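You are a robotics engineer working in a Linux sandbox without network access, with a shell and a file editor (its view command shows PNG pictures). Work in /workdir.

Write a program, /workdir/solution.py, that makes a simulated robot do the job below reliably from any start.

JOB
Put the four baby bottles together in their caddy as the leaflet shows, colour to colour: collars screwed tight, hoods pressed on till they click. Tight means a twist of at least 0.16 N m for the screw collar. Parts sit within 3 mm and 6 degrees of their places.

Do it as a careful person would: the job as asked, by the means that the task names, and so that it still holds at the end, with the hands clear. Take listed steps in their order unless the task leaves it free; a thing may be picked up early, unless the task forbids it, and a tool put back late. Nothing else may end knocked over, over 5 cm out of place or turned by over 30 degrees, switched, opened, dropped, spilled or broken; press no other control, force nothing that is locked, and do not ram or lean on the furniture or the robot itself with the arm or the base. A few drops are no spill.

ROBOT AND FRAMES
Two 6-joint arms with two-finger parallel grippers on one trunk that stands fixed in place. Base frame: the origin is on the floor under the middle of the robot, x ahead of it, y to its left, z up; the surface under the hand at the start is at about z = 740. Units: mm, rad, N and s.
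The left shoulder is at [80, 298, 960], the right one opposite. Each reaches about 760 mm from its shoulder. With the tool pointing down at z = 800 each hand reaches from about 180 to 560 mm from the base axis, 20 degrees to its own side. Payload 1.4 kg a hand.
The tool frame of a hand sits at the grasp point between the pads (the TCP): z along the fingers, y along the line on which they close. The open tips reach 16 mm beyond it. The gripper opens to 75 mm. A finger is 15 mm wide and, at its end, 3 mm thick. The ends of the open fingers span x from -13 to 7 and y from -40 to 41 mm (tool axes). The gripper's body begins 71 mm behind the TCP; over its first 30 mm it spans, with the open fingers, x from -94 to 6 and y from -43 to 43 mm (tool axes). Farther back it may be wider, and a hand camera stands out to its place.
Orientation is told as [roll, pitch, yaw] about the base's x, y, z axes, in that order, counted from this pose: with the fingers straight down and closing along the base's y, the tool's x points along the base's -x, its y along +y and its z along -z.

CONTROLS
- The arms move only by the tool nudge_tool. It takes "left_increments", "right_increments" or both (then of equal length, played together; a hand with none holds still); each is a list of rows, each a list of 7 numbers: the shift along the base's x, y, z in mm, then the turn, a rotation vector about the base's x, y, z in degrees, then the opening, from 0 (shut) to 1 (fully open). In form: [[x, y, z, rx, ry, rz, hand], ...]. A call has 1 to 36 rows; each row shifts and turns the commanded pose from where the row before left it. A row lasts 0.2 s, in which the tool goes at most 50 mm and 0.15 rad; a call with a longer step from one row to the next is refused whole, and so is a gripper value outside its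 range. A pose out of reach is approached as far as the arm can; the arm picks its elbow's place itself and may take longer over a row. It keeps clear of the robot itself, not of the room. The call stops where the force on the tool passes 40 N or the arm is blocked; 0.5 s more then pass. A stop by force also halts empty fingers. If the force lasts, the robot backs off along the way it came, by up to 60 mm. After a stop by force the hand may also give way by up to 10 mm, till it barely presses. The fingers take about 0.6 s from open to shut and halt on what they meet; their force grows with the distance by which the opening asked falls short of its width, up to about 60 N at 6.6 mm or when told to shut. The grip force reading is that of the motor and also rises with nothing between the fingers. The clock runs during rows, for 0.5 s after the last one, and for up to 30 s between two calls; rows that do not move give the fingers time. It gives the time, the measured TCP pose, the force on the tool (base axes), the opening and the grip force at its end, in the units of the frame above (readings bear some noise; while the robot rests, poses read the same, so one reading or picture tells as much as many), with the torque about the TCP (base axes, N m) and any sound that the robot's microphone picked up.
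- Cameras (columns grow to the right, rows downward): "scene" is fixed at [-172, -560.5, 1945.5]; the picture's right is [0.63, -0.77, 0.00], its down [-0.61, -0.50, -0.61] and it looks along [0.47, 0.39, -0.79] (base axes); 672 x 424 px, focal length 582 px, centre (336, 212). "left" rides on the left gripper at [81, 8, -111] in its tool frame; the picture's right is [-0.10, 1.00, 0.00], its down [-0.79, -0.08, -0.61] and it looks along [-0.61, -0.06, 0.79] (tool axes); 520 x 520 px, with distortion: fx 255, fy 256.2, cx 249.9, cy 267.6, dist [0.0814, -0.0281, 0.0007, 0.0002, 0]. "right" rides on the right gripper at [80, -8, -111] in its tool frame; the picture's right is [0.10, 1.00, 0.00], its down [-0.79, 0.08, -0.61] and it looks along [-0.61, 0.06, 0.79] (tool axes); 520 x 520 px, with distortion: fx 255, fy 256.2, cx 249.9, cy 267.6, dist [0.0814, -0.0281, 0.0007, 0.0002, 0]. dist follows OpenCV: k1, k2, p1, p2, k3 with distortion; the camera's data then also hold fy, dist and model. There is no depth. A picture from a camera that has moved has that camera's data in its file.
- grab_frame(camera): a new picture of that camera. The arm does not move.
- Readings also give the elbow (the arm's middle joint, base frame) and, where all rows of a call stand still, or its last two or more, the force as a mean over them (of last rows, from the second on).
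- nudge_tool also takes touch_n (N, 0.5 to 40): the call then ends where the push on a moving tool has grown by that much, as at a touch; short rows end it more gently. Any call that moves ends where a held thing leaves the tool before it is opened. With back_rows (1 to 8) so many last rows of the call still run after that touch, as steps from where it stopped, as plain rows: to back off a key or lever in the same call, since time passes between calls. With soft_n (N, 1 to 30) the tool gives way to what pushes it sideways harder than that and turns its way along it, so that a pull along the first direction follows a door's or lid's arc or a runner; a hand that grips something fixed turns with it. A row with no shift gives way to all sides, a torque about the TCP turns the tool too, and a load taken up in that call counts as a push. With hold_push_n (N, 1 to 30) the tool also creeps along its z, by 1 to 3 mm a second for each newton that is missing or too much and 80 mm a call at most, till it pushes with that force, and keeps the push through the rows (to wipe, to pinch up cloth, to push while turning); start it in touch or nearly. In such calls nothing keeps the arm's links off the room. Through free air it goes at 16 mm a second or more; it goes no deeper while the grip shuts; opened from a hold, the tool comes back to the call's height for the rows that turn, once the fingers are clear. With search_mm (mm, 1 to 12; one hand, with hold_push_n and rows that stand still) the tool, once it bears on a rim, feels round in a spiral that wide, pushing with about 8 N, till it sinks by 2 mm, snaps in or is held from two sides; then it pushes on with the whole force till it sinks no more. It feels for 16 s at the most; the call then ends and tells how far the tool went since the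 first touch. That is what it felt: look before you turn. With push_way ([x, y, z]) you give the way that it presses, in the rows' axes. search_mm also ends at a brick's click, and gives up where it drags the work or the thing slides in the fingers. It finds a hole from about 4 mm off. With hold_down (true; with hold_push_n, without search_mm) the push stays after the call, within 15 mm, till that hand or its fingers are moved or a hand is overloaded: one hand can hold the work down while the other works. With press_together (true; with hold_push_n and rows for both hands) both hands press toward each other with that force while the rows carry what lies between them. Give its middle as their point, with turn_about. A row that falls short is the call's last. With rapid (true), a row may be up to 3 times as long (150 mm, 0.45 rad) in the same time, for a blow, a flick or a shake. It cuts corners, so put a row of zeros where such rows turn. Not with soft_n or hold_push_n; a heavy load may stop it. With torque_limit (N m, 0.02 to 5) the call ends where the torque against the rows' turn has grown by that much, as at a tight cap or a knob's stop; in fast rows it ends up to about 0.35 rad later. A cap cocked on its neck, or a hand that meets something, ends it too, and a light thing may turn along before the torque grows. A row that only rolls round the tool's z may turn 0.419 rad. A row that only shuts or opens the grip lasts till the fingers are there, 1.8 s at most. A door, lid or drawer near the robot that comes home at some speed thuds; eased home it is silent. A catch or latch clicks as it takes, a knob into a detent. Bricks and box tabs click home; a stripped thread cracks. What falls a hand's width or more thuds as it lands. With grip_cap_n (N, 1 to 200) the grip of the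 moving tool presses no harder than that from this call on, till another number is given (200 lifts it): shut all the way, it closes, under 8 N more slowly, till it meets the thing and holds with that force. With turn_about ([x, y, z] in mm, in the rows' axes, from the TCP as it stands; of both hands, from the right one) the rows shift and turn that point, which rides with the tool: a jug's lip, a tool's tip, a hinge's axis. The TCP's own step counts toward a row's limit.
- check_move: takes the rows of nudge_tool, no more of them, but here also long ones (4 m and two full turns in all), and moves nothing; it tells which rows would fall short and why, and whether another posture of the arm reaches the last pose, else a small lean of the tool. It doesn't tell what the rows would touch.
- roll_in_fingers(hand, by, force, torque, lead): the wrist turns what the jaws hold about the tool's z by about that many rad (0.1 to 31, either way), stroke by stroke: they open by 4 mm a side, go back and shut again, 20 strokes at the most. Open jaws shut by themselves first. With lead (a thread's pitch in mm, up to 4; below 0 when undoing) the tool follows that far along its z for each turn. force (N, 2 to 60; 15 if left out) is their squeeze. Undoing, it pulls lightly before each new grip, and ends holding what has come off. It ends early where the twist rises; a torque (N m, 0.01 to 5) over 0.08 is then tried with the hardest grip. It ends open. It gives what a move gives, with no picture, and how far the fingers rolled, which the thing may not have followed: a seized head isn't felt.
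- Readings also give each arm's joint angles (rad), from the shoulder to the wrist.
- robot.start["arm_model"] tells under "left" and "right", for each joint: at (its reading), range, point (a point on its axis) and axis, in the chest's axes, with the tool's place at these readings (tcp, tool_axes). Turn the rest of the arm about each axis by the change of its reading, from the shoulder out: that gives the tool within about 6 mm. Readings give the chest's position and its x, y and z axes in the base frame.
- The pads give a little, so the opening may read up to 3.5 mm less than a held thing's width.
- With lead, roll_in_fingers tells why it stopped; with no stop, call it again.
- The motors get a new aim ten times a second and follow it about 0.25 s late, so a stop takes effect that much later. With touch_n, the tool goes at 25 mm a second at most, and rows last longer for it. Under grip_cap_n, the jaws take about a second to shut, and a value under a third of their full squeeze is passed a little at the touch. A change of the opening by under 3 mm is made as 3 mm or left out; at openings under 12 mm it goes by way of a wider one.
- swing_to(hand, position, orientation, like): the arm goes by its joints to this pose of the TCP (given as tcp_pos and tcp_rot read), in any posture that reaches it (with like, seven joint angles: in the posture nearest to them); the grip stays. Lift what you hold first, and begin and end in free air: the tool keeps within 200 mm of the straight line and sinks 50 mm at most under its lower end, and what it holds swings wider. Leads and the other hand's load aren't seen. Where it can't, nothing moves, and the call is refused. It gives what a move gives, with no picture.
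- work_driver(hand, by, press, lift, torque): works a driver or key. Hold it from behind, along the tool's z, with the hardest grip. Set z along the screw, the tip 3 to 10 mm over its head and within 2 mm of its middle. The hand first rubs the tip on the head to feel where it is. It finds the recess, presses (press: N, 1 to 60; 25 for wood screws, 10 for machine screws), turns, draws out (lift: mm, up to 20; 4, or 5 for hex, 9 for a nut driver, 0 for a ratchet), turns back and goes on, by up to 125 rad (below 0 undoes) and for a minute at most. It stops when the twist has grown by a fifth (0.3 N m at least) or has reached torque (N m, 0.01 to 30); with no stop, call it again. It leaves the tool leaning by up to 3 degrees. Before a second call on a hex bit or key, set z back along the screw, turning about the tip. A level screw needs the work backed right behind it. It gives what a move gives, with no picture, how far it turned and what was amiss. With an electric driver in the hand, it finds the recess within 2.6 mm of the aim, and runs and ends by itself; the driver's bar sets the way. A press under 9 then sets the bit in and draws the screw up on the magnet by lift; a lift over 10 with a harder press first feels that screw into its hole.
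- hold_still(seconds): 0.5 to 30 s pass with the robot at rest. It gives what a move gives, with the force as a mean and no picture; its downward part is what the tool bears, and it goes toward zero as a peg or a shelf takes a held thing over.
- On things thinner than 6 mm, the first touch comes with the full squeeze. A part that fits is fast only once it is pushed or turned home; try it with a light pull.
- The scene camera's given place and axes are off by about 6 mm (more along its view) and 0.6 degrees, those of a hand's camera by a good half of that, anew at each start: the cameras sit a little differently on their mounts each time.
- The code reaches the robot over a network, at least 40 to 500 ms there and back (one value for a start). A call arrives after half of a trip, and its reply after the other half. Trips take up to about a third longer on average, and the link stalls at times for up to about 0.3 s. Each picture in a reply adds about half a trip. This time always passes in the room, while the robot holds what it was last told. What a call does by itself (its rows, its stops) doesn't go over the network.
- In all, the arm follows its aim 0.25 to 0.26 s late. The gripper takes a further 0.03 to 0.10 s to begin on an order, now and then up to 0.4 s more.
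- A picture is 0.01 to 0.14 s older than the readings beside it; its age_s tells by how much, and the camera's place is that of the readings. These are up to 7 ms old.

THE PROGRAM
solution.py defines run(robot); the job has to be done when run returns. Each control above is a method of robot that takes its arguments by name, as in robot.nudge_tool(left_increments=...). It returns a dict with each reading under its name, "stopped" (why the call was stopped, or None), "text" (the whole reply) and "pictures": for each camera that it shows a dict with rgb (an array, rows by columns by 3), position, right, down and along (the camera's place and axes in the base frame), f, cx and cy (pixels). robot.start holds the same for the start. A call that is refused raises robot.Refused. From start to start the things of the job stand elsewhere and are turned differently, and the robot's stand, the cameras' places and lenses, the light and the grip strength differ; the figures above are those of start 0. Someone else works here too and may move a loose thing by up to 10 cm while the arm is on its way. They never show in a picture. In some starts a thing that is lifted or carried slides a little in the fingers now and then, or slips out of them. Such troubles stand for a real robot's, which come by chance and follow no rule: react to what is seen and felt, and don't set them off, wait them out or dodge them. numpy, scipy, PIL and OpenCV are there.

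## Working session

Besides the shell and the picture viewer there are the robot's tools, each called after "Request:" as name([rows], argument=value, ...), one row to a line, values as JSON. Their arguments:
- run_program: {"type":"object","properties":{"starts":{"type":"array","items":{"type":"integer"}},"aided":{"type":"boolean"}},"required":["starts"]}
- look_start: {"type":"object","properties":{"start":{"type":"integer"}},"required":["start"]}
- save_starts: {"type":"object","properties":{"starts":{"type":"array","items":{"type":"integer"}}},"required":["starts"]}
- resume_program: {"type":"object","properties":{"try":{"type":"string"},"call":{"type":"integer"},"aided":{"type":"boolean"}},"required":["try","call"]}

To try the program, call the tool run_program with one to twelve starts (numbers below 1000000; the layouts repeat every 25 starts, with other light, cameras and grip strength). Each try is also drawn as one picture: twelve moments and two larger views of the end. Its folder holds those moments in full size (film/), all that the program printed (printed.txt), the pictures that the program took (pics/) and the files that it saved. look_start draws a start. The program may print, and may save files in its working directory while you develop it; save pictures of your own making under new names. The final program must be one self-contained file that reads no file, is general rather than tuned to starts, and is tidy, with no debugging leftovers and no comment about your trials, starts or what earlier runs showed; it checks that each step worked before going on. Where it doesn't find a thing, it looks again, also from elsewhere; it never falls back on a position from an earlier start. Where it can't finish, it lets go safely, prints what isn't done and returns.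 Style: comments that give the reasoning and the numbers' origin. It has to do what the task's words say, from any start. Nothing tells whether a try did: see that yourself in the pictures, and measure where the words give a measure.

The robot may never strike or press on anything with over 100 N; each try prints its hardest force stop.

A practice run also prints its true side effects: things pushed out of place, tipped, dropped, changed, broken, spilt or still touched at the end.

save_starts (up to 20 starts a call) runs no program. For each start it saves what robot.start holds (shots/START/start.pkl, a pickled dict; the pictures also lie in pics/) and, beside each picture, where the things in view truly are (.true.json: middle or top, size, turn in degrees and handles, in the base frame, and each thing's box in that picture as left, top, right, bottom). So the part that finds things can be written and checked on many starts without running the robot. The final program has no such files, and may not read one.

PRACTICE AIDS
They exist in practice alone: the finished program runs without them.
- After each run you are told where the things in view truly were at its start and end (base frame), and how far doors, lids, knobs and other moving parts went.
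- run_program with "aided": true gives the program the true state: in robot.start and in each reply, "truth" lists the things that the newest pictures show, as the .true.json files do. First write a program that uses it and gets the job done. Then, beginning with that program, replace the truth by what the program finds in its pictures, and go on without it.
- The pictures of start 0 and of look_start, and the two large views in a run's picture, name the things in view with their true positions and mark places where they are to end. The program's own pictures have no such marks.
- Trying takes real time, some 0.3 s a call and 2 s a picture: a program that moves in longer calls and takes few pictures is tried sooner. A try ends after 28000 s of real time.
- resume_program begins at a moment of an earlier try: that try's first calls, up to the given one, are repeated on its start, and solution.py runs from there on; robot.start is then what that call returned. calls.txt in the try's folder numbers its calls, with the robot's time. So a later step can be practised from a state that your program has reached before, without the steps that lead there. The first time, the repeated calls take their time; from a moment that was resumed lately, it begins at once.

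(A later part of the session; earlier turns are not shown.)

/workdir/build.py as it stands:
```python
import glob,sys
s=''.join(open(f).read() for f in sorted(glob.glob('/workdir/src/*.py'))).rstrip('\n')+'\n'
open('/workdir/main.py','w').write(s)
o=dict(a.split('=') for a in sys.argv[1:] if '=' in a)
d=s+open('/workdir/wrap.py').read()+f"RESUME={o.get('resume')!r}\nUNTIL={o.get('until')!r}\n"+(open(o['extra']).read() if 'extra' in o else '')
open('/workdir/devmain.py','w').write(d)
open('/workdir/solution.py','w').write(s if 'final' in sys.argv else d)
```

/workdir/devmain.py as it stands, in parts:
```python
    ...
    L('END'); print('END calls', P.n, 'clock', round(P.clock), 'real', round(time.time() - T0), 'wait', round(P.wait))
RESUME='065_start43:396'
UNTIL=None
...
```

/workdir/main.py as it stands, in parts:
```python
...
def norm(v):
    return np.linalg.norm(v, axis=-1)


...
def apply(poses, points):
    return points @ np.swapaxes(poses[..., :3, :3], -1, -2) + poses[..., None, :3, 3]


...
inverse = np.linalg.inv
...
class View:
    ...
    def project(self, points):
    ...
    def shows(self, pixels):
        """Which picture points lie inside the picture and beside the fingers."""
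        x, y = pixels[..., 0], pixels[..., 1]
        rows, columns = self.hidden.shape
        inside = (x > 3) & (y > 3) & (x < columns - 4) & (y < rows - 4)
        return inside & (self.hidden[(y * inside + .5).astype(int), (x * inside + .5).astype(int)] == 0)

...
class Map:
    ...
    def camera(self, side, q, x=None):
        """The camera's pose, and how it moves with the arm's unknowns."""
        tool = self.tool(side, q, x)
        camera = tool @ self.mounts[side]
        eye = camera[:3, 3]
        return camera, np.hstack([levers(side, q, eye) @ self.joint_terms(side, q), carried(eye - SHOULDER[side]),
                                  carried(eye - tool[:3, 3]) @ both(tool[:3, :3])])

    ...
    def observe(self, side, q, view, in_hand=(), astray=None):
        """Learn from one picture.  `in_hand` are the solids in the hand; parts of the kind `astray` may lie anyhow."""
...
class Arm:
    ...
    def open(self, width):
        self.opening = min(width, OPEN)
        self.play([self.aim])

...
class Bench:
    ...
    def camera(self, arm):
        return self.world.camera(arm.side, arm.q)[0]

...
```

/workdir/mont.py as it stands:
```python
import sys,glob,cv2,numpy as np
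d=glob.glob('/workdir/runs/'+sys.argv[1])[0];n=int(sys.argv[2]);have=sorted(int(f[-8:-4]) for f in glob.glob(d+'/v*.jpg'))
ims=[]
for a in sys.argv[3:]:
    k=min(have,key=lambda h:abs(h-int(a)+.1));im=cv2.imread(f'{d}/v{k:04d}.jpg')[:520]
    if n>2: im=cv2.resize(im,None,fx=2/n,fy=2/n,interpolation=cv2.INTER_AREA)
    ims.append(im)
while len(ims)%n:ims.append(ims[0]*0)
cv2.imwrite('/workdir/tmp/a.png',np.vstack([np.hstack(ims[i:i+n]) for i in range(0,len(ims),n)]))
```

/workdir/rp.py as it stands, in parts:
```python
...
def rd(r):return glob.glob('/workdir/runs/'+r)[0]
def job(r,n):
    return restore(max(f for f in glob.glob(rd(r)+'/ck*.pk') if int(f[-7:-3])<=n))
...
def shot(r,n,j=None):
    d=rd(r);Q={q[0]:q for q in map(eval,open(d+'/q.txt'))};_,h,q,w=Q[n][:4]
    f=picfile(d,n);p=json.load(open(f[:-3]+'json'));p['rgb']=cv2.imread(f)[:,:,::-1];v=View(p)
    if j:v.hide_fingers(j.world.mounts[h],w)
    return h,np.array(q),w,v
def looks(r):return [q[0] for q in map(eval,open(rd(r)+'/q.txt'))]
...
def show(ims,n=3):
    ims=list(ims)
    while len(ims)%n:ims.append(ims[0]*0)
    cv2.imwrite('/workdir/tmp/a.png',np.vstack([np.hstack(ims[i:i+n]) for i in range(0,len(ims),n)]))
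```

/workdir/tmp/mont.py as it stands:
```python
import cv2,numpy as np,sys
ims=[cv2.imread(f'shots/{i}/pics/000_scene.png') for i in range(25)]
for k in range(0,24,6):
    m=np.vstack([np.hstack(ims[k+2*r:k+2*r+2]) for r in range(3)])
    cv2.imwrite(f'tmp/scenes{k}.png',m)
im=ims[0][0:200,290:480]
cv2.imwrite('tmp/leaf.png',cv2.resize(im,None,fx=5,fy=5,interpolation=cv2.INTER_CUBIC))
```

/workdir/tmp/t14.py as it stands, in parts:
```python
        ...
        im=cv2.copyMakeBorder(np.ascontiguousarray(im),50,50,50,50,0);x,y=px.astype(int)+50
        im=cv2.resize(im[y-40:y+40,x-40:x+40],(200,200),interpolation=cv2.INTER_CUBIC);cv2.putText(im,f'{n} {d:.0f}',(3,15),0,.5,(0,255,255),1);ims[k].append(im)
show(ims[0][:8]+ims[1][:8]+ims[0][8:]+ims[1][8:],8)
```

View /workdir/tmp/a.png

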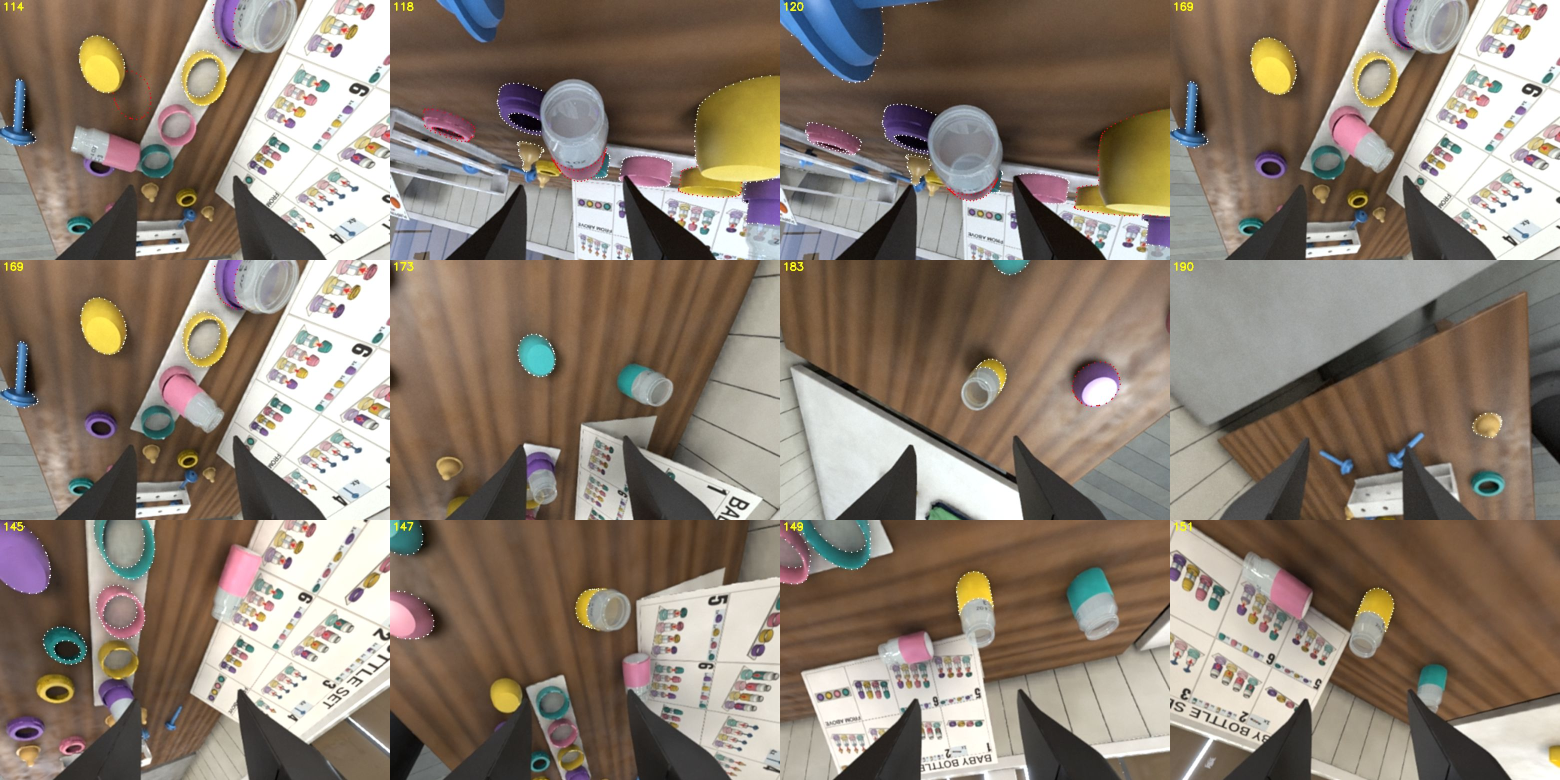

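```bash
cd /workdir && W=170 ./lg 066_start36 660 690 | grep -v "settle\|line\|== caddy\|look . n[0-9]* *$" | head -12;  W=170 ./lg 066_start42 1085 1290 | grep -v "settle\|line\|== caddy\|look . n[0-9]* *$\|search\|inspect" | head -24; ./py mont.py 066_start36 4 668 672 676 678; cp tmp/a.png tmp/b.png;  ./py mont.py 066_start42 4 1096 1098 1130 1136 1140 1176 1180 1200; ./py -c "
import cv2,numpy as np
cv2.imwrite('tmp/a.png',np.vstack([cv2.imread('tmp/b.png'),cv2.imread('tmp/a.png')]))"
```

```text
 661 1640 look l n4 load ok in [4.5 -0. 22.4] a-17.5 w26.2 at [375.2 55.9 760.2] T [4.8 0.1 -0.2] tilt 0 1.00/53 0.98/53 | Xtan teat [375.6 56.6 740.6] t0 s63 T [4.4 -0.6
 661 1640 put q [27. 86. 102. 96. 160. -0.] [543.3 171.6 849.7] [0. 0. 1.]
 662 1645 DROP tan teat [539.3 173.3 925.9]
 664 1651 shut 0.9 0.2
 664 1651 TROUBLE dropped
 666 1654 == fit teat real 948 wait 727
 666 1654 search
 674 1674 == fit teat real 960 wait 734
 674 1674 search
 674 1674 STAND_UP tan teat [482.5 157.3 756.] t55 s2a
 674 1674 inspect [482.5 157.3 756.]
 678 1706 TROUBLE there is no way to stand the tan teat up
1085 2284 look r n3 | +tan teat [655.5 -188.1 740.6] t0 s120 T [-0.5 11.1 -0.6] tilt 0
1086 2286 shut 28.1 8.3
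1088 2287 look r n2 load ok in [8.5 -0. 20.7] a-30.7 w27.4 at [654.3 -189.2 757.8] T [0.7 12.2 0.2] tilt 0 0.97/37 1.00/55 | Xtan teat [655.5 -188.1 740.6] t0 s120 T [-0.
1088 2287 put q [61. 60. 151. 48. 153. 0.] [469.3 -17.6 849.5] [0. 0. 1.]
1089 2290 DROP tan teat [551.8 -80.3 899.6]
1090 2292 !! None ['heard: thud']
1091 2295 shut 0.0 45.0
1091 2295 TROUBLE dropped
1093 2297 == fit teat real 1465 wait 1029
1099 2307 == fit teat real 1474 wait 1035
1099 2307 take grip 4.5 lean 18.0 open 52 cost 0.1 0.1 seat [469.3 -17.6 849.5] [0. 0. 1.]
1099 2307 approach right tan teat [552.6 -76.2 740.1] t0 s2 q [44. 116. 90. 77. 149. -18.]
1101 2314 look r n5 | +tan teat [552.7 -76.4 740.2] t0 s3 T [-1.7 10.4 -0.2] tilt 0
1103 2317 look r n3 | +tan teat [552.6 -76.4 740.5] t0 s4 T [-1.6 10.4 -0.5] tilt 0
1107 2324 look r n3 | +tan teat [552.7 -76.4 740.3] t0 s5 T [-1.7 10.4 -0.3] tilt 0
1110 2329 look r n3 | +tan teat [552.8 -76.3 740.2] t0 s6 T [-1.8 10.3 -0.2] tilt 0
1111 2332 shut 28.1 10.9
1113 2333 look r n2 load ok in [4.6 -0.2 21.4] a-16.5 w26.6 at [553.5 -76.4 759.1] T [-1.5 10.4 -0.1] tilt 0 1.00/55 0.91/48 | Xtan teat [552.8 -76.3 740.2] t0 s6 T [-0.8
1113 2333 put q [62. 85. 103. 95. 155. -0.] [469.3 -17.6 849.5] [0. 0. 1.]
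1115 2336 look r n8 sig [0.1 0.1 0.2] load ok in [5.5 0.2 21.4] a-19.1 w26.6 at [466.4 -18.2 878.4] T [-1.4 9.5 0.6] tilt 2 0.91/48 0.85/47 | +yellow bottle [469.3 -17.6 
1119 2344 look r n7 sig [0.1 0.1 0.2] load ok in [5.6 0.2 21.4] a-19.3 w26.6 at [468.6 -19.3 860.7] T [-1.6 9.9 1.3] tilt 1 0.85/47 0.96/53 | +yellow bottle [469.3 -17.6 
1123 2348 look r n10 | +yellow bottle [469.3 -17.6 748.] t1 s100 T [-2.3 10.6 -0.] tilt 0 | Xtan teat [468.1 -18.3 849.5] t0 s1 T [-0.4 -2.5 5.3] tilt 17
1123 2348 == fit teat real 1506 wait 1063
1125 2353 == fit teat real 1510 wait 1065
```

View /workdir/tmp/a.png

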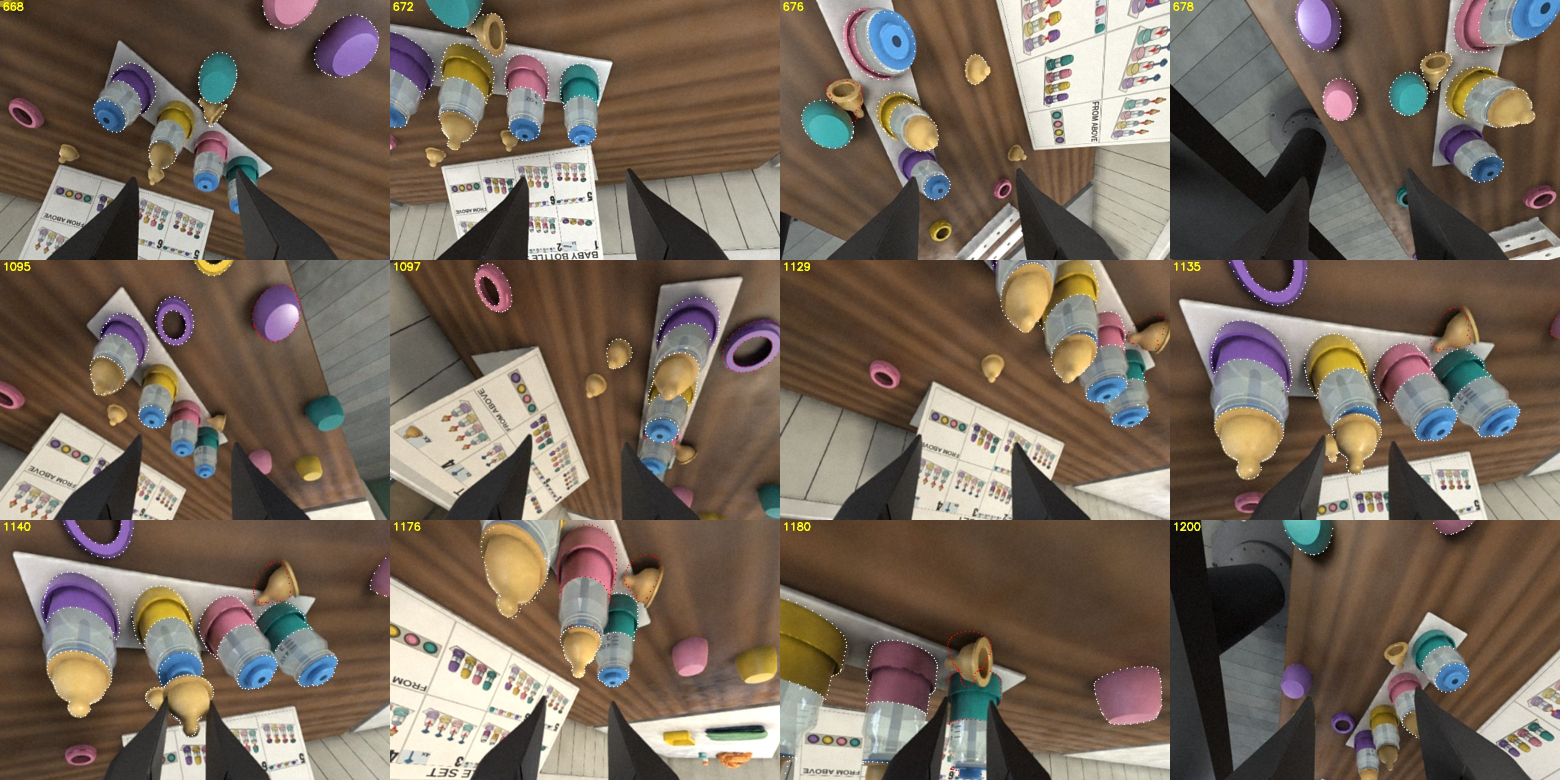

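```bash
cd /workdir && W=200 ./lg 066_start42 1123 1300 | grep -v "settle\|line\|== caddy\|look . n[0-9]* *$\|search\|inspect\|== fit" | head -34
```

```text
1123 2348 look r n10 | +yellow bottle [469.3 -17.6 748.] t1 s100 T [-2.3 10.6 -0.] tilt 0 | Xtan teat [468.1 -18.3 849.5] t0 s1 T [-0.4 -2.5 5.3] tilt 17
1125 2353 seated False [0.4 -0.5 106.8] tan teat [469.7 -18.1 854.9] t17 s2a
1129 2363 seated False [0.7 -0.3 106.5] tan teat [470. -18. 854.5] t17 s4a
1129 2363 take grip 4.5 lean 18.0 open 52 cost 0.1 0.1 seat [469.3 -17.6 849.5] [0. 0. 1.]
1129 2363 approach right tan teat [470. -18. 854.5] t17 s4a q [52. 73. 127. 77. 144. 63.]
1131 2367 look r n9 | +tan teat [469.9 -18. 854.6] t17 s5a T [-2.2 -2.8 0.3] tilt 17
1133 2370 look r n9 | +tan teat [469.8 -18.1 854.8] t17 s6a T [-2.1 -2.7 0.1] tilt 17
1135 2374 look r n8 | +tan teat [469.8 -18.1 854.7] t17 s7a T [-2.1 -2.8 0.2] tilt 17
1137 2376 look r n8 | +tan teat [469.8 -18.1 854.6] t17 s8a T [-2.1 -2.8 0.3] tilt 17
1138 2380 shut 32.0 10.8
1140 2381 look r n8 load ok in [7.2 -0.5 22.4] a-18.4 w32.0 at [468. -17.3 875.6] T [-1.8 0.5 1.8] tilt 11 0.96/53 1.00/51 | Xtan teat [469.8 -18.1 854.6] t17 s8a T [-3.5 1.3 22.8] tilt 11
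1140 2381 put q [61. 82. 109. 90. 151. -0.] [469.3 -17.6 849.5] [0. 0. 1.]
1142 2385 look r n8 sig [0.1 0.1 0.2] load ok in [6.5 -0.4 22.4] a-16.3 w32.0 at [468.3 -19.6 876.4] T [-2.8 8. 1.7] tilt 6 1.00/51 0.91/53 | +yellow bottle [469.3 -17.6 748.] t1 s107 T [-2.3 10.6 -0.
1146 2392 look r n7 sig [0.1 0.1 0.2] load ok in [6.8 -0.5 22.4] a-16.8 w32.0 at [465.8 -17.3 858.9] T [-2.4 8.8 1.2] tilt 6 0.91/53 0.94/46 | +yellow bottle [469.3 -17.6 748.] t1 s108 T [-2.3 10.6 -0
1149 2397 look r n7 sig [0.1 0.1 0.2] load ok in [6.8 -0.6 22.3] a-17.1 w32.0 at [468.3 -19.6 860.9] T [-2.1 8.3 1.2] tilt 5 0.94/46 0.98/56 | +yellow bottle [469.3 -17.5 748.] t1 s109 T [-2.3 10.5 -0
1153 2402 look r n10 | +yellow bottle [469.3 -17.7 748.] t1 s110 T [-2.3 10.7 -0.] tilt 0 | +tan teat [467.6 -18.5 851.5] t1 s2 T [-1.6 10.5 -1.5] tilt 0
1153 2402 seated True [-1.7 -0.8 103.5] tan teat [467.6 -18.5 851.5] t1 s2
1153 2402 seated True [-1.7 -0.8 103.5] tan teat [467.6 -18.5 851.5] t1 s2
1153 2402 take grip 4.5 lean 36.0 open 52 cost 0.3 0.3 seat [479.9 65.3 849.5] [0. 0. 1.]
1153 2402 approach right tan teat [602.9 -26.8 740.5] t0 s162 q [44. 117. 96. 39. 135. -25.]
1155 2406 look r n2 | +tan teat [602.9 -26.8 740.5] t0 s163 T [-1.9 10.8 -0.5] tilt 0
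1157 2409 look r n1 | +tan teat [602.9 -26.8 740.5] t0 s164 T [-1.9 10.8 -0.5] tilt 0
1159 2413 look r n1 | +tan teat [602.9 -26.8 740.5] t0 s165 T [-1.9 10.8 -0.5] tilt 0
1161 2415 look r n1 | +tan teat [602.9 -26.8 740.5] t0 s166 T [-1.9 10.8 -0.5] tilt 0
1162 2418 shut 27.7 9.1
1164 2419 look r n0 load ok in [8.7 0.1 18.9] a-36.0 w27.0 at [603.6 -26.3 760.4] T [-2.6 10.3 -0.4] tilt 0 0.98/56 0.87/47 | Xtan teat [602.9 -26.8 740.5] t0 s166 T [-1.9 10.8 19.5] tilt 0
1164 2419 put q [72. 77. 128. 45. 152. -2.] [479.9 65.3 849.5] [0. 0. 1.]
1166 2423 look r n5 sig [0.2 0.3 0.2] load ok in [9.1 0.3 18.9] a-37.1 w27.0 at [477.6 65.2 878.] T [-1.6 10.8 1.] tilt 0 0.87/47 0.93/51 | +pink bottle [480. 65.3 748.] t1 s118 T [-3. 9.7 0.] tilt 0
1169 2428 look r n5 sig [0.2 0.3 0.2] load ok in [8.9 0.1 19.1] a-36.5 w27.0 at [478.7 63. 859.1] T [-3. 10. 0.9] tilt 1 0.93/51 0.82/46 | +pink bottle [480. 65.4 747.9] t1 s119 T [-3. 9.6 0.1] tilt 0
1172 2432 look r n5 sig [0.2 0.3 0.2] load ok in [9. 0.1 19.] a-36.8 w27.0 at [479.3 63.9 861.6] T [-2.6 10.1 1.4] tilt 1 0.82/46 0.87/48 | +pink bottle [480. 65.4 747.9] t1 s120 T [-3. 9.6 0.1] tilt 
1176 2437 look r n5 | -pink bottle [479.9 65.4 747.9] t1 s120 T [-2.9 9.6 0.1] tilt 0 | +tan teat [480.5 63.9 851.4] t1 s2 T [-2.5 11.1 -1.4] tilt 0
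1176 2437 seated True [0.6 -1.6 103.4] tan teat [480.5 63.9 851.4] t1 s2
1176 2437 seated True [0.6 -1.6 103.4] tan teat [480.5 63.9 851.4] t1 s2
1176 2437 take grip 26 lean 36.0 open 34 cost 0.4 0.2 RELAY [355. 150. 739.5] [0. 0. 1.]
```

```bash
cd /workdir && F="settle\|line\|== caddy\|look . n[0-9]* *$\|search\|inspect\|== fit\|load "; W=150 ./lg 066_start42 103 175 | grep -v "$F" | head -9; W=150 ./lg 066_start44 184 300 | grep -v "$F" | head -11; W=150 ./lg 066_start36 109 215 | grep -v "$F" | head -36; ./py mont.py 066_start42 4 109 111 140 148; cp tmp/a.png tmp/b.png;  ./py mont.py 066_start44 4 190 192 215 265; cp tmp/a.png tmp/c.png; ./py mont.py 066_start36 4 115 153 155 196; ./py -c "
import cv2,numpy as np
cv2.imwrite('tmp/a.png',np.vstack([cv2.imread('tmp/b.png'),cv2.imread('tmp/c.png'),cv2.imread('tmp/a.png')]))"
```

```text
 103 188 DROP yellow bottle [455.5 -8.5 943.1]
 104 190 !! None ['heard: thud']
 105 195 shut 0.0 6.9
 105 195 TROUBLE dropped
 144 296 TROUBLE a bottle is missing
 153 319 STAND_UP yellow bottle [458.2 -8.3 767.9] t48 s2a
 153 319 take grip 38 lean 48.0 open 75 cost 0.1 0.4 RELAY [580. -120. 740.] [0. 0. 1.]
 154 330 approach right yellow bottle [458.2 -8.3 767.9] t48 s2a q [47. 103. 99. 94. 142. 91.]
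 156 336 look r n9 | +yellow bottle [458.3 -8.2 767.9] t48 s3a T [-6.2 3.4 0.3] tilt 49
 184 414 DROP pink bottle [462.3 -44.3 924.6]
 186 421 shut 0.0 42.9
 186 421 TROUBLE dropped
 227 536 TROUBLE a bottle is missing
 261 631 TROUBLE a bottle is missing
 297 728 seated True [-1.3 -0.4 9.1] pink bottle [469.8 -50.7 749.2] t2 s2
 297 728 seated True [-1.3 -0.4 9.1] pink bottle [469.8 -50.7 749.2] t2 s2
 297 728 take grip 55 lean 66.0 open 75 cost 1.0 1.2 seat [473.6 -214.2 748.4] [0. 0. 1.]
 298 735 approach left purple bottle [625.7 337.6 740.5] t0 s38 q [-4. 78. 195. -76. 165. 1.]
 300 740 look l n1 | +purple bottle [625.7 337.6 740.5] t0 s39 T [5.3 -0.6 -0.5] tilt 0
 109 246 DROP pink bottle [536.2 175.7 879.9]
 111 254 shut 0.0 14.3
 111 254 TROUBLE dropped
 151 372 seated True [1.1 0.7 7.5] pink bottle [541.1 173.5 747.6] t1 s2
 151 372 seated True [1.1 0.7 7.5] pink bottle [541.1 173.5 747.6] t1 s2
 151 372 take grip 55 lean 12.0 open 75 cost 0.0 0.1 seat [514.2 95.5 748.] [0. 0. 1.]
 151 372 approach left yellow bottle [521.4 404.6 740.] t0 s18 q [-22. 90. 118. 85. 160. 4.]
 153 379 look l n2 | -yellow bottle [521.4 404.6 740.1] t0 s18 T [77.6 -36.6 -0.1] tilt 0
 155 383 look l n2 | Xyellow bottle [521.4 404.6 740.1] t0 s18 T [77.6 -36.6 -0.1] tilt 0
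 155 383 TROUBLE the yellow bottle is not where it was
 156 386 take grip 55 lean 18.0 open 75 cost 0.1 0.1 seat [566.4 250.6 748.2] [0. 0. 1.]
 156 386 approach left teal bottle [407.3 383.1 740.4] t0 s14 q [-23. 40. 204. 39. 160. 3.]
 158 392 look l n7 | +teal bottle [408.1 383.6 740.4] t0 s15 T [3.9 1.4 -0.4] tilt 0
 160 396 look l n7 | +teal bottle [408.2 383.7 740.4] t0 s16 T [3.8 1.3 -0.4] tilt 0
 162 400 look l n6 | +teal bottle [408.2 383.7 740.4] t0 s17 T [3.8 1.3 -0.4] tilt 0
 164 403 look l n6 | +teal bottle [408.2 383.7 740.3] t0 s18 T [3.8 1.3 -0.3] tilt 0
 165 407 shut 52.5 22.1
 167 408 put q [10. 92. 112. 78. 153. -16.] [566.4 250.6 748.2] [0. 0. 1.]
 168 413 DROP teal bottle [556.8 261.3 878.9]
 170 420 shut 0.0 0.1
 170 420 TROUBLE dropped
 182 449 STAND_UP teal bottle [591.3 230.2 798.] t113 s2a
 182 449 take grip 38 lean -54.0 open 75 cost 2.5 1.1 RELAY [460. 300. 740.] [0. 0. 1.]
 182 449 approach left teal bottle [591.3 230.2 798.] t113 s2a q [-12. 77. 190. -31. 83. -59.]
 184 461 look l n3 | +teal bottle [591. 228.8 797.5] t111 s3a T [-33. 42.8 -15.7] tilt 71
 186 465 look l n3 | +teal bottle [590.2 229.2 798.1] t112 s4a T [-32.2 42.5 -16.4] tilt 71
 188 469 look l n1 | -teal bottle [590.2 229.2 798.1] t112 s4a T [-32.2 42.5 -16.4] tilt 71
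 190 473 look l n1 | -teal bottle [590.2 229.2 798.1] t112 s4a T [-32.2 42.5 -16.4] tilt 71
 191 476 shut 52.5 21.5
 193 478 put q [-40. 105. 146. 100. 70. 112.] [460. 300. 740.] [0. 0. 1.]
 198 495 TROUBLE the left arm stopped: something is in the way
 199 495 put q [-110. 112. 130. 113. 72. 106.] [370. 570. 740.] [0. 0. 1.]
 205 510 TROUBLE the left arm stopped: something is in the way
 206 510 put q [-20. 105. 143. 106. 78. 107.] [445. 225. 740.] [0. 0. 1.]
 209 518 SLID
 209 518 put q [-19. 104. 147. 96. 85. 113.] [445. 225. 740.] [0. 0. 1.]
```

View /workdir/tmp/a.png

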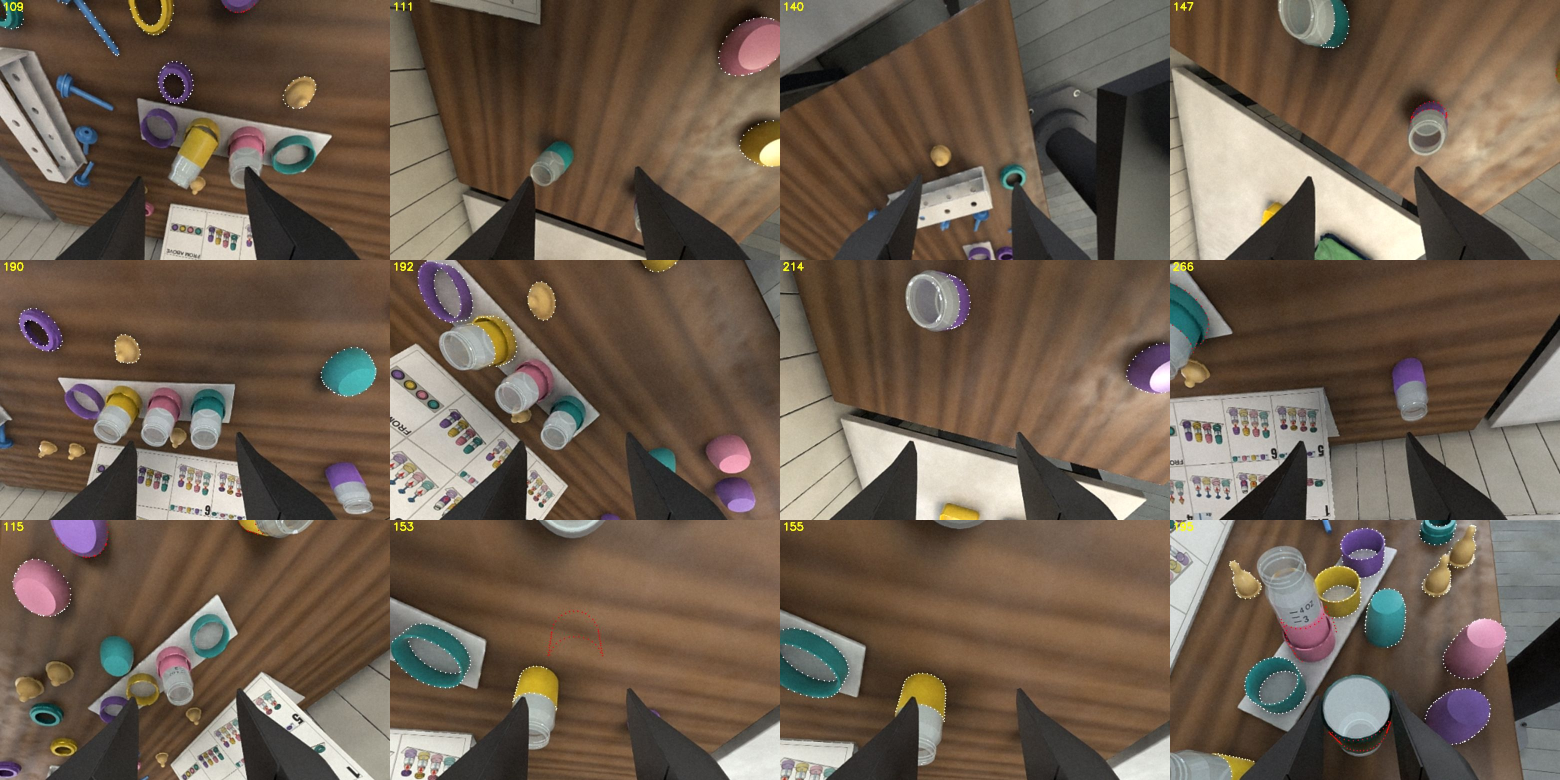

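```bash
cd /workdir && cat > tmp/t16.py <<'EOF'
from rp import *
from multiprocessing import Pool
C=[('066_start37',81,150,'bottle','teal'),('066_start38',167,240,'bottle','pink'),('066_start42',107,153,'bottle','yellow'),('066_start44',188,262,'bottle','pink'),
 ('066_start36',113,151,'bottle','pink'),('066_start36',172,190,'bottle','teal'),('066_start38',112,136,'bottle','pink'),('066_start39',143,159,'bottle','pink'),
 ('066_start36',666,686,'teat','tan'),('066_start42',975,1086,'teat','tan'),('066_start42',1181,1260,'teat','tan'),('065_start43',396,450,'teat','tan')]
if len(sys.argv)>1: C=[C[int(a)] for a in sys.argv[1:]]
def go(c):
    r,n0,n1,kind,colour=c;j=job(r,n0);o=[];old=set(j.world.bodies);t=time.time();k=0
    for n in [n for n in looks(r) if n0<n<=n1]:
        h,q,w,v=shot(r,n,j);v.in_rack=inverse(j.ground.rack)@j.world.camera(h,q)[0]
        j.world.observe(h,q,v,[],kind);k+=1
        for b in j.world.bodies:
            if (b.kind,b.colour)==(kind,colour) and b not in old and b.last==j.world.looks:
                o.append(f'{n}:{b.position.round().astype(int)}t{np.degrees(np.arccos(b.axis[2].clip(-1,1))):.0f}/{np.degrees(np.arctan2(b.axis[1],b.axis[0])):.0f}s{b.seen}'.replace('  ',' '))
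    return f'{r[4:]} {n0} {kind} looks {k} hits {len(o)} {(time.time()-t)/k:.1f}s: '+' '.join(o[:4]+o[4:][-1:])
with Pool(2) as p: print('\n'.join(p.map(go,C,1)))
EOF
python3 build.py; time ./py tmp/t16.py
```

```text
start37 81 bottle looks 29 hits 7 0.6s: 111:[515 44 796]t111/-151s1 115:[514 44 798]t112/-152s2 122:[514 44 797]t112/-152s3 124:[514 44 797]t111/-152s4 148:[512 43 799]t111/-154s7
start38 167 bottle looks 31 hits 0 0.3s: 
start42 107 bottle looks 20 hits 2 0.4s: 151:[460 -8 767]t47/-35s1 153:[458 -8 768]t49/-33s2
start44 188 bottle looks 32 hits 0 0.2s: 
start36 113 bottle looks 16 hits 0 0.4s: 
start36 172 bottle looks 9 hits 4 0.8s: 176:[591 231 800]t114/135s1 182:[591 230 798]t113/135s2 184:[591 229 797]t111/136s3 186:[590 229 798]t112/136s4
start38 112 bottle looks 10 hits 9 0.6s: 114:[434 -7 767]t90/164s1 116:[434 -7 767]t90/163s2 118:[434 -7 766]t90/164s3 123:[434 -7 767]t90/164s4 135:[434 -7 767]t90/164s9
start39 143 bottle looks 8 hits 8 0.4s: 145:[737 102 769]t92/89s1 147:[738 155 767]t88/-91s2 149:[736 101 769]t92/88s1 151:[737 101 769]t92/89s2 159:[737 101 769]t92/89s6
start36 666 teat looks 10 hits 8 0.5s: 668:[482 159 760]t94/-111s1 672:[483 156 755]t51/-151s1 674:[483 157 756]t55/-127s2 678:[483 157 756]t52/-126s3 686:[483 158 756]t56/-123s7
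start42 975 teat looks 47 hits 1 0.4s: 1041:[439 120 740]t0/-58s1
start42 1181 teat looks 35 hits 1 0.5s: 1185:[429 133 760]t82/-54s1
start43 396 teat looks 23 hits 5 0.4s: 401:[511 -83 779]t143/48s1 426:[510 -78 784]t156/-47s1 428:[509 -79 786]t156/-49s2 439:[509 -79 786]t156/-49s3 447:[509 -79 786]t156/-49s4
real	1m2.209s
user	1m53.881s
sys	0m0.409s
```

```bash
cd /workdir && cat > tmp/t17.py <<'EOF'
from rp import *
ims=[[],[]]
for r,n0,n1,P,cnt in (('066_start36',666,686,(482,158,758),6),('066_start42',975,1260,(436,126,758),10)):
    j=job(r,n0);out=[];P=np.array(P,float)
    for n,side,q,w in map(eval,open(rd(r)+'/q.txt')):
        if not n0<n<=n1: continue
        cam=j.world.camera(side,np.array(q))[0];own=apply(inverse(cam),P[None]);v=j.lenses[side];px=v.project(own)
        if own[0,2]>30 and v.shows(px)[0]: out.append((norm(own[0]),n,px[0]))
    if cnt==10: out=[o for o in out if not 1086<o[1]<1181][::2]
    for d,n,px in sorted(out,key=lambda x:x[0])[:cnt]:
        h,q,w,v=shot(r,n,j);m=np.dstack([v.masks['purple']*255,v.masks['tan']*255,v.masks['yellow']*255])
        for k,im in enumerate((np.clip(v.image*1.3,0,255).astype(np.uint8)[:,:,::-1],m)):
            im=cv2.copyMakeBorder(np.ascontiguousarray(im),50,50,50,50,0);x,y=px.astype(int)+50
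            im=cv2.resize(im[y-40:y+40,x-40:x+40],(200,200),interpolation=cv2.INTER_CUBIC);cv2.putText(im,f'{n} {d:.0f}',(3,15),0,.5,(0,255,255),1);ims[k].append(im)
show(ims[0][:8]+ims[1][:8]+ims[0][8:]+ims[1][8:],8)
EOF
./py tmp/t17.py
```

```text
(no output)
```

```bash
cd /workdir; ls; wc -l src/*.py; cat tmp/t16.py; cat tmp/t17.py
```

```text
__pycache__
build.py
carries.py
crop.py
dev.py
devmain.py
e1.py
ed.py
inhand.py
kin.py
last.sh
lay.py
lg
loads.py
main.py
memwatch.sh
mont.py
pics
prof.pkl
py
rp.py
runs
shots
slides.py
solution.py
src
src053
src056
src062
src064
src065
start0
tmp
vis.py
wrap.py
   217 src/1_base.py
   395 src/2_vision.py
   504 src/3_map.py
   215 src/4_room.py
   227 src/5_arm.py
   232 src/6_plan.py
   462 src/7_bench.py
   594 src/8_job.py
  2846 total
from rp import *
from multiprocessing import Pool
C=[('066_start37',81,150,'bottle','teal'),('066_start38',167,240,'bottle','pink'),('066_start42',107,153,'bottle','yellow'),('066_start44',188,262,'bottle','pink'),
 ('066_start36',113,151,'bottle','pink'),('066_start36',172,190,'bottle','teal'),('066_start38',112,136,'bottle','pink'),('066_start39',143,159,'bottle','pink'),
 ('066_start36',666,686,'teat','tan'),('066_start42',975,1086,'teat','tan'),('066_start42',1181,1260,'teat','tan'),('065_start43',396,450,'teat','tan')]
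if len(sys.argv)>1: C=[C[int(a)] for a in sys.argv[1:]]
def go(c):
    r,n0,n1,kind,colour=c;j=job(r,n0);o=[];old=set(j.world.bodies);t=time.time();k=0
    for n in [n for n in looks(r) if n0<n<=n1]:
        h,q,w,v=shot(r,n,j);v.in_rack=inverse(j.ground.rack)@j.world.camera(h,q)[0]
        j.world.observe(h,q,v,[],kind);k+=1
        for b in j.world.bodies:
            if (b.kind,b.colour)==(kind,colour) and b not in old and b.last==j.world.looks:
                o.append(f'{n}:{b.position.round().astype(int)}t{np.degrees(np.arccos(b.axis[2].clip(-1,1))):.0f}/{np.degrees(np.arctan2(b.axis[1],b.axis[0])):.0f}s{b.seen}'.replace('  ',' '))
    return f'{r[4:]} {n0} {kind} looks {k} hits {len(o)} {(time.time()-t)/k:.1f}s: '+' '.join(o[:4]+o[4:][-1:])
with Pool(2) as p: print('\n'.join(p.map(go,C,1)))
from rp import *
ims=[[],[]]
for r,n0,n1,P,cnt in (('066_start36',666,686,(482,158,758),6),('066_start42',975,1260,(436,126,758),10)):
    j=job(r,n0);out=[];P=np.array(P,float)
    for n,side,q,w in map(eval,open(rd(r)+'/q.txt')):
        if not n0<n<=n1: continue
        cam=j.world.camera(side,np.array(q))[0];own=apply(inverse(cam),P[None]);v=j.lenses[side];px=v.project(own)
        if own[0,2]>30 and v.shows(px)[0]: out.append((norm(own[0]),n,px[0]))
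    if cnt==10: out=[o for o in out if not 1086<o[1]<1181][::2]
    for d,n,px in sorted(out,key=lambda x:x[0])[:cnt]:
        h,q,w,v=shot(r,n,j);m=np.dstack([v.masks['purple']*255,v.masks['tan']*255,v.masks['yellow']*255])
        for k,im in enumerate((np.clip(v.image*1.3,0,255).astype(np.uint8)[:,:,::-1],m)):
            im=cv2.copyMakeBorder(np.ascontiguousarray(im),50,50,50,50,0);x,y=px.astype(int)+50
            im=cv2.resize(im[y-40:y+40,x-40:x+40],(200,200),interpolation=cv2.INTER_CUBIC);cv2.putText(im,f'{n} {d:.0f}',(3,15),0,.5,(0,255,255),1);ims[k].append(im)
show(ims[0][:8]+ims[1][:8]+ims[0][8:]+ims[1][8:],8)
```

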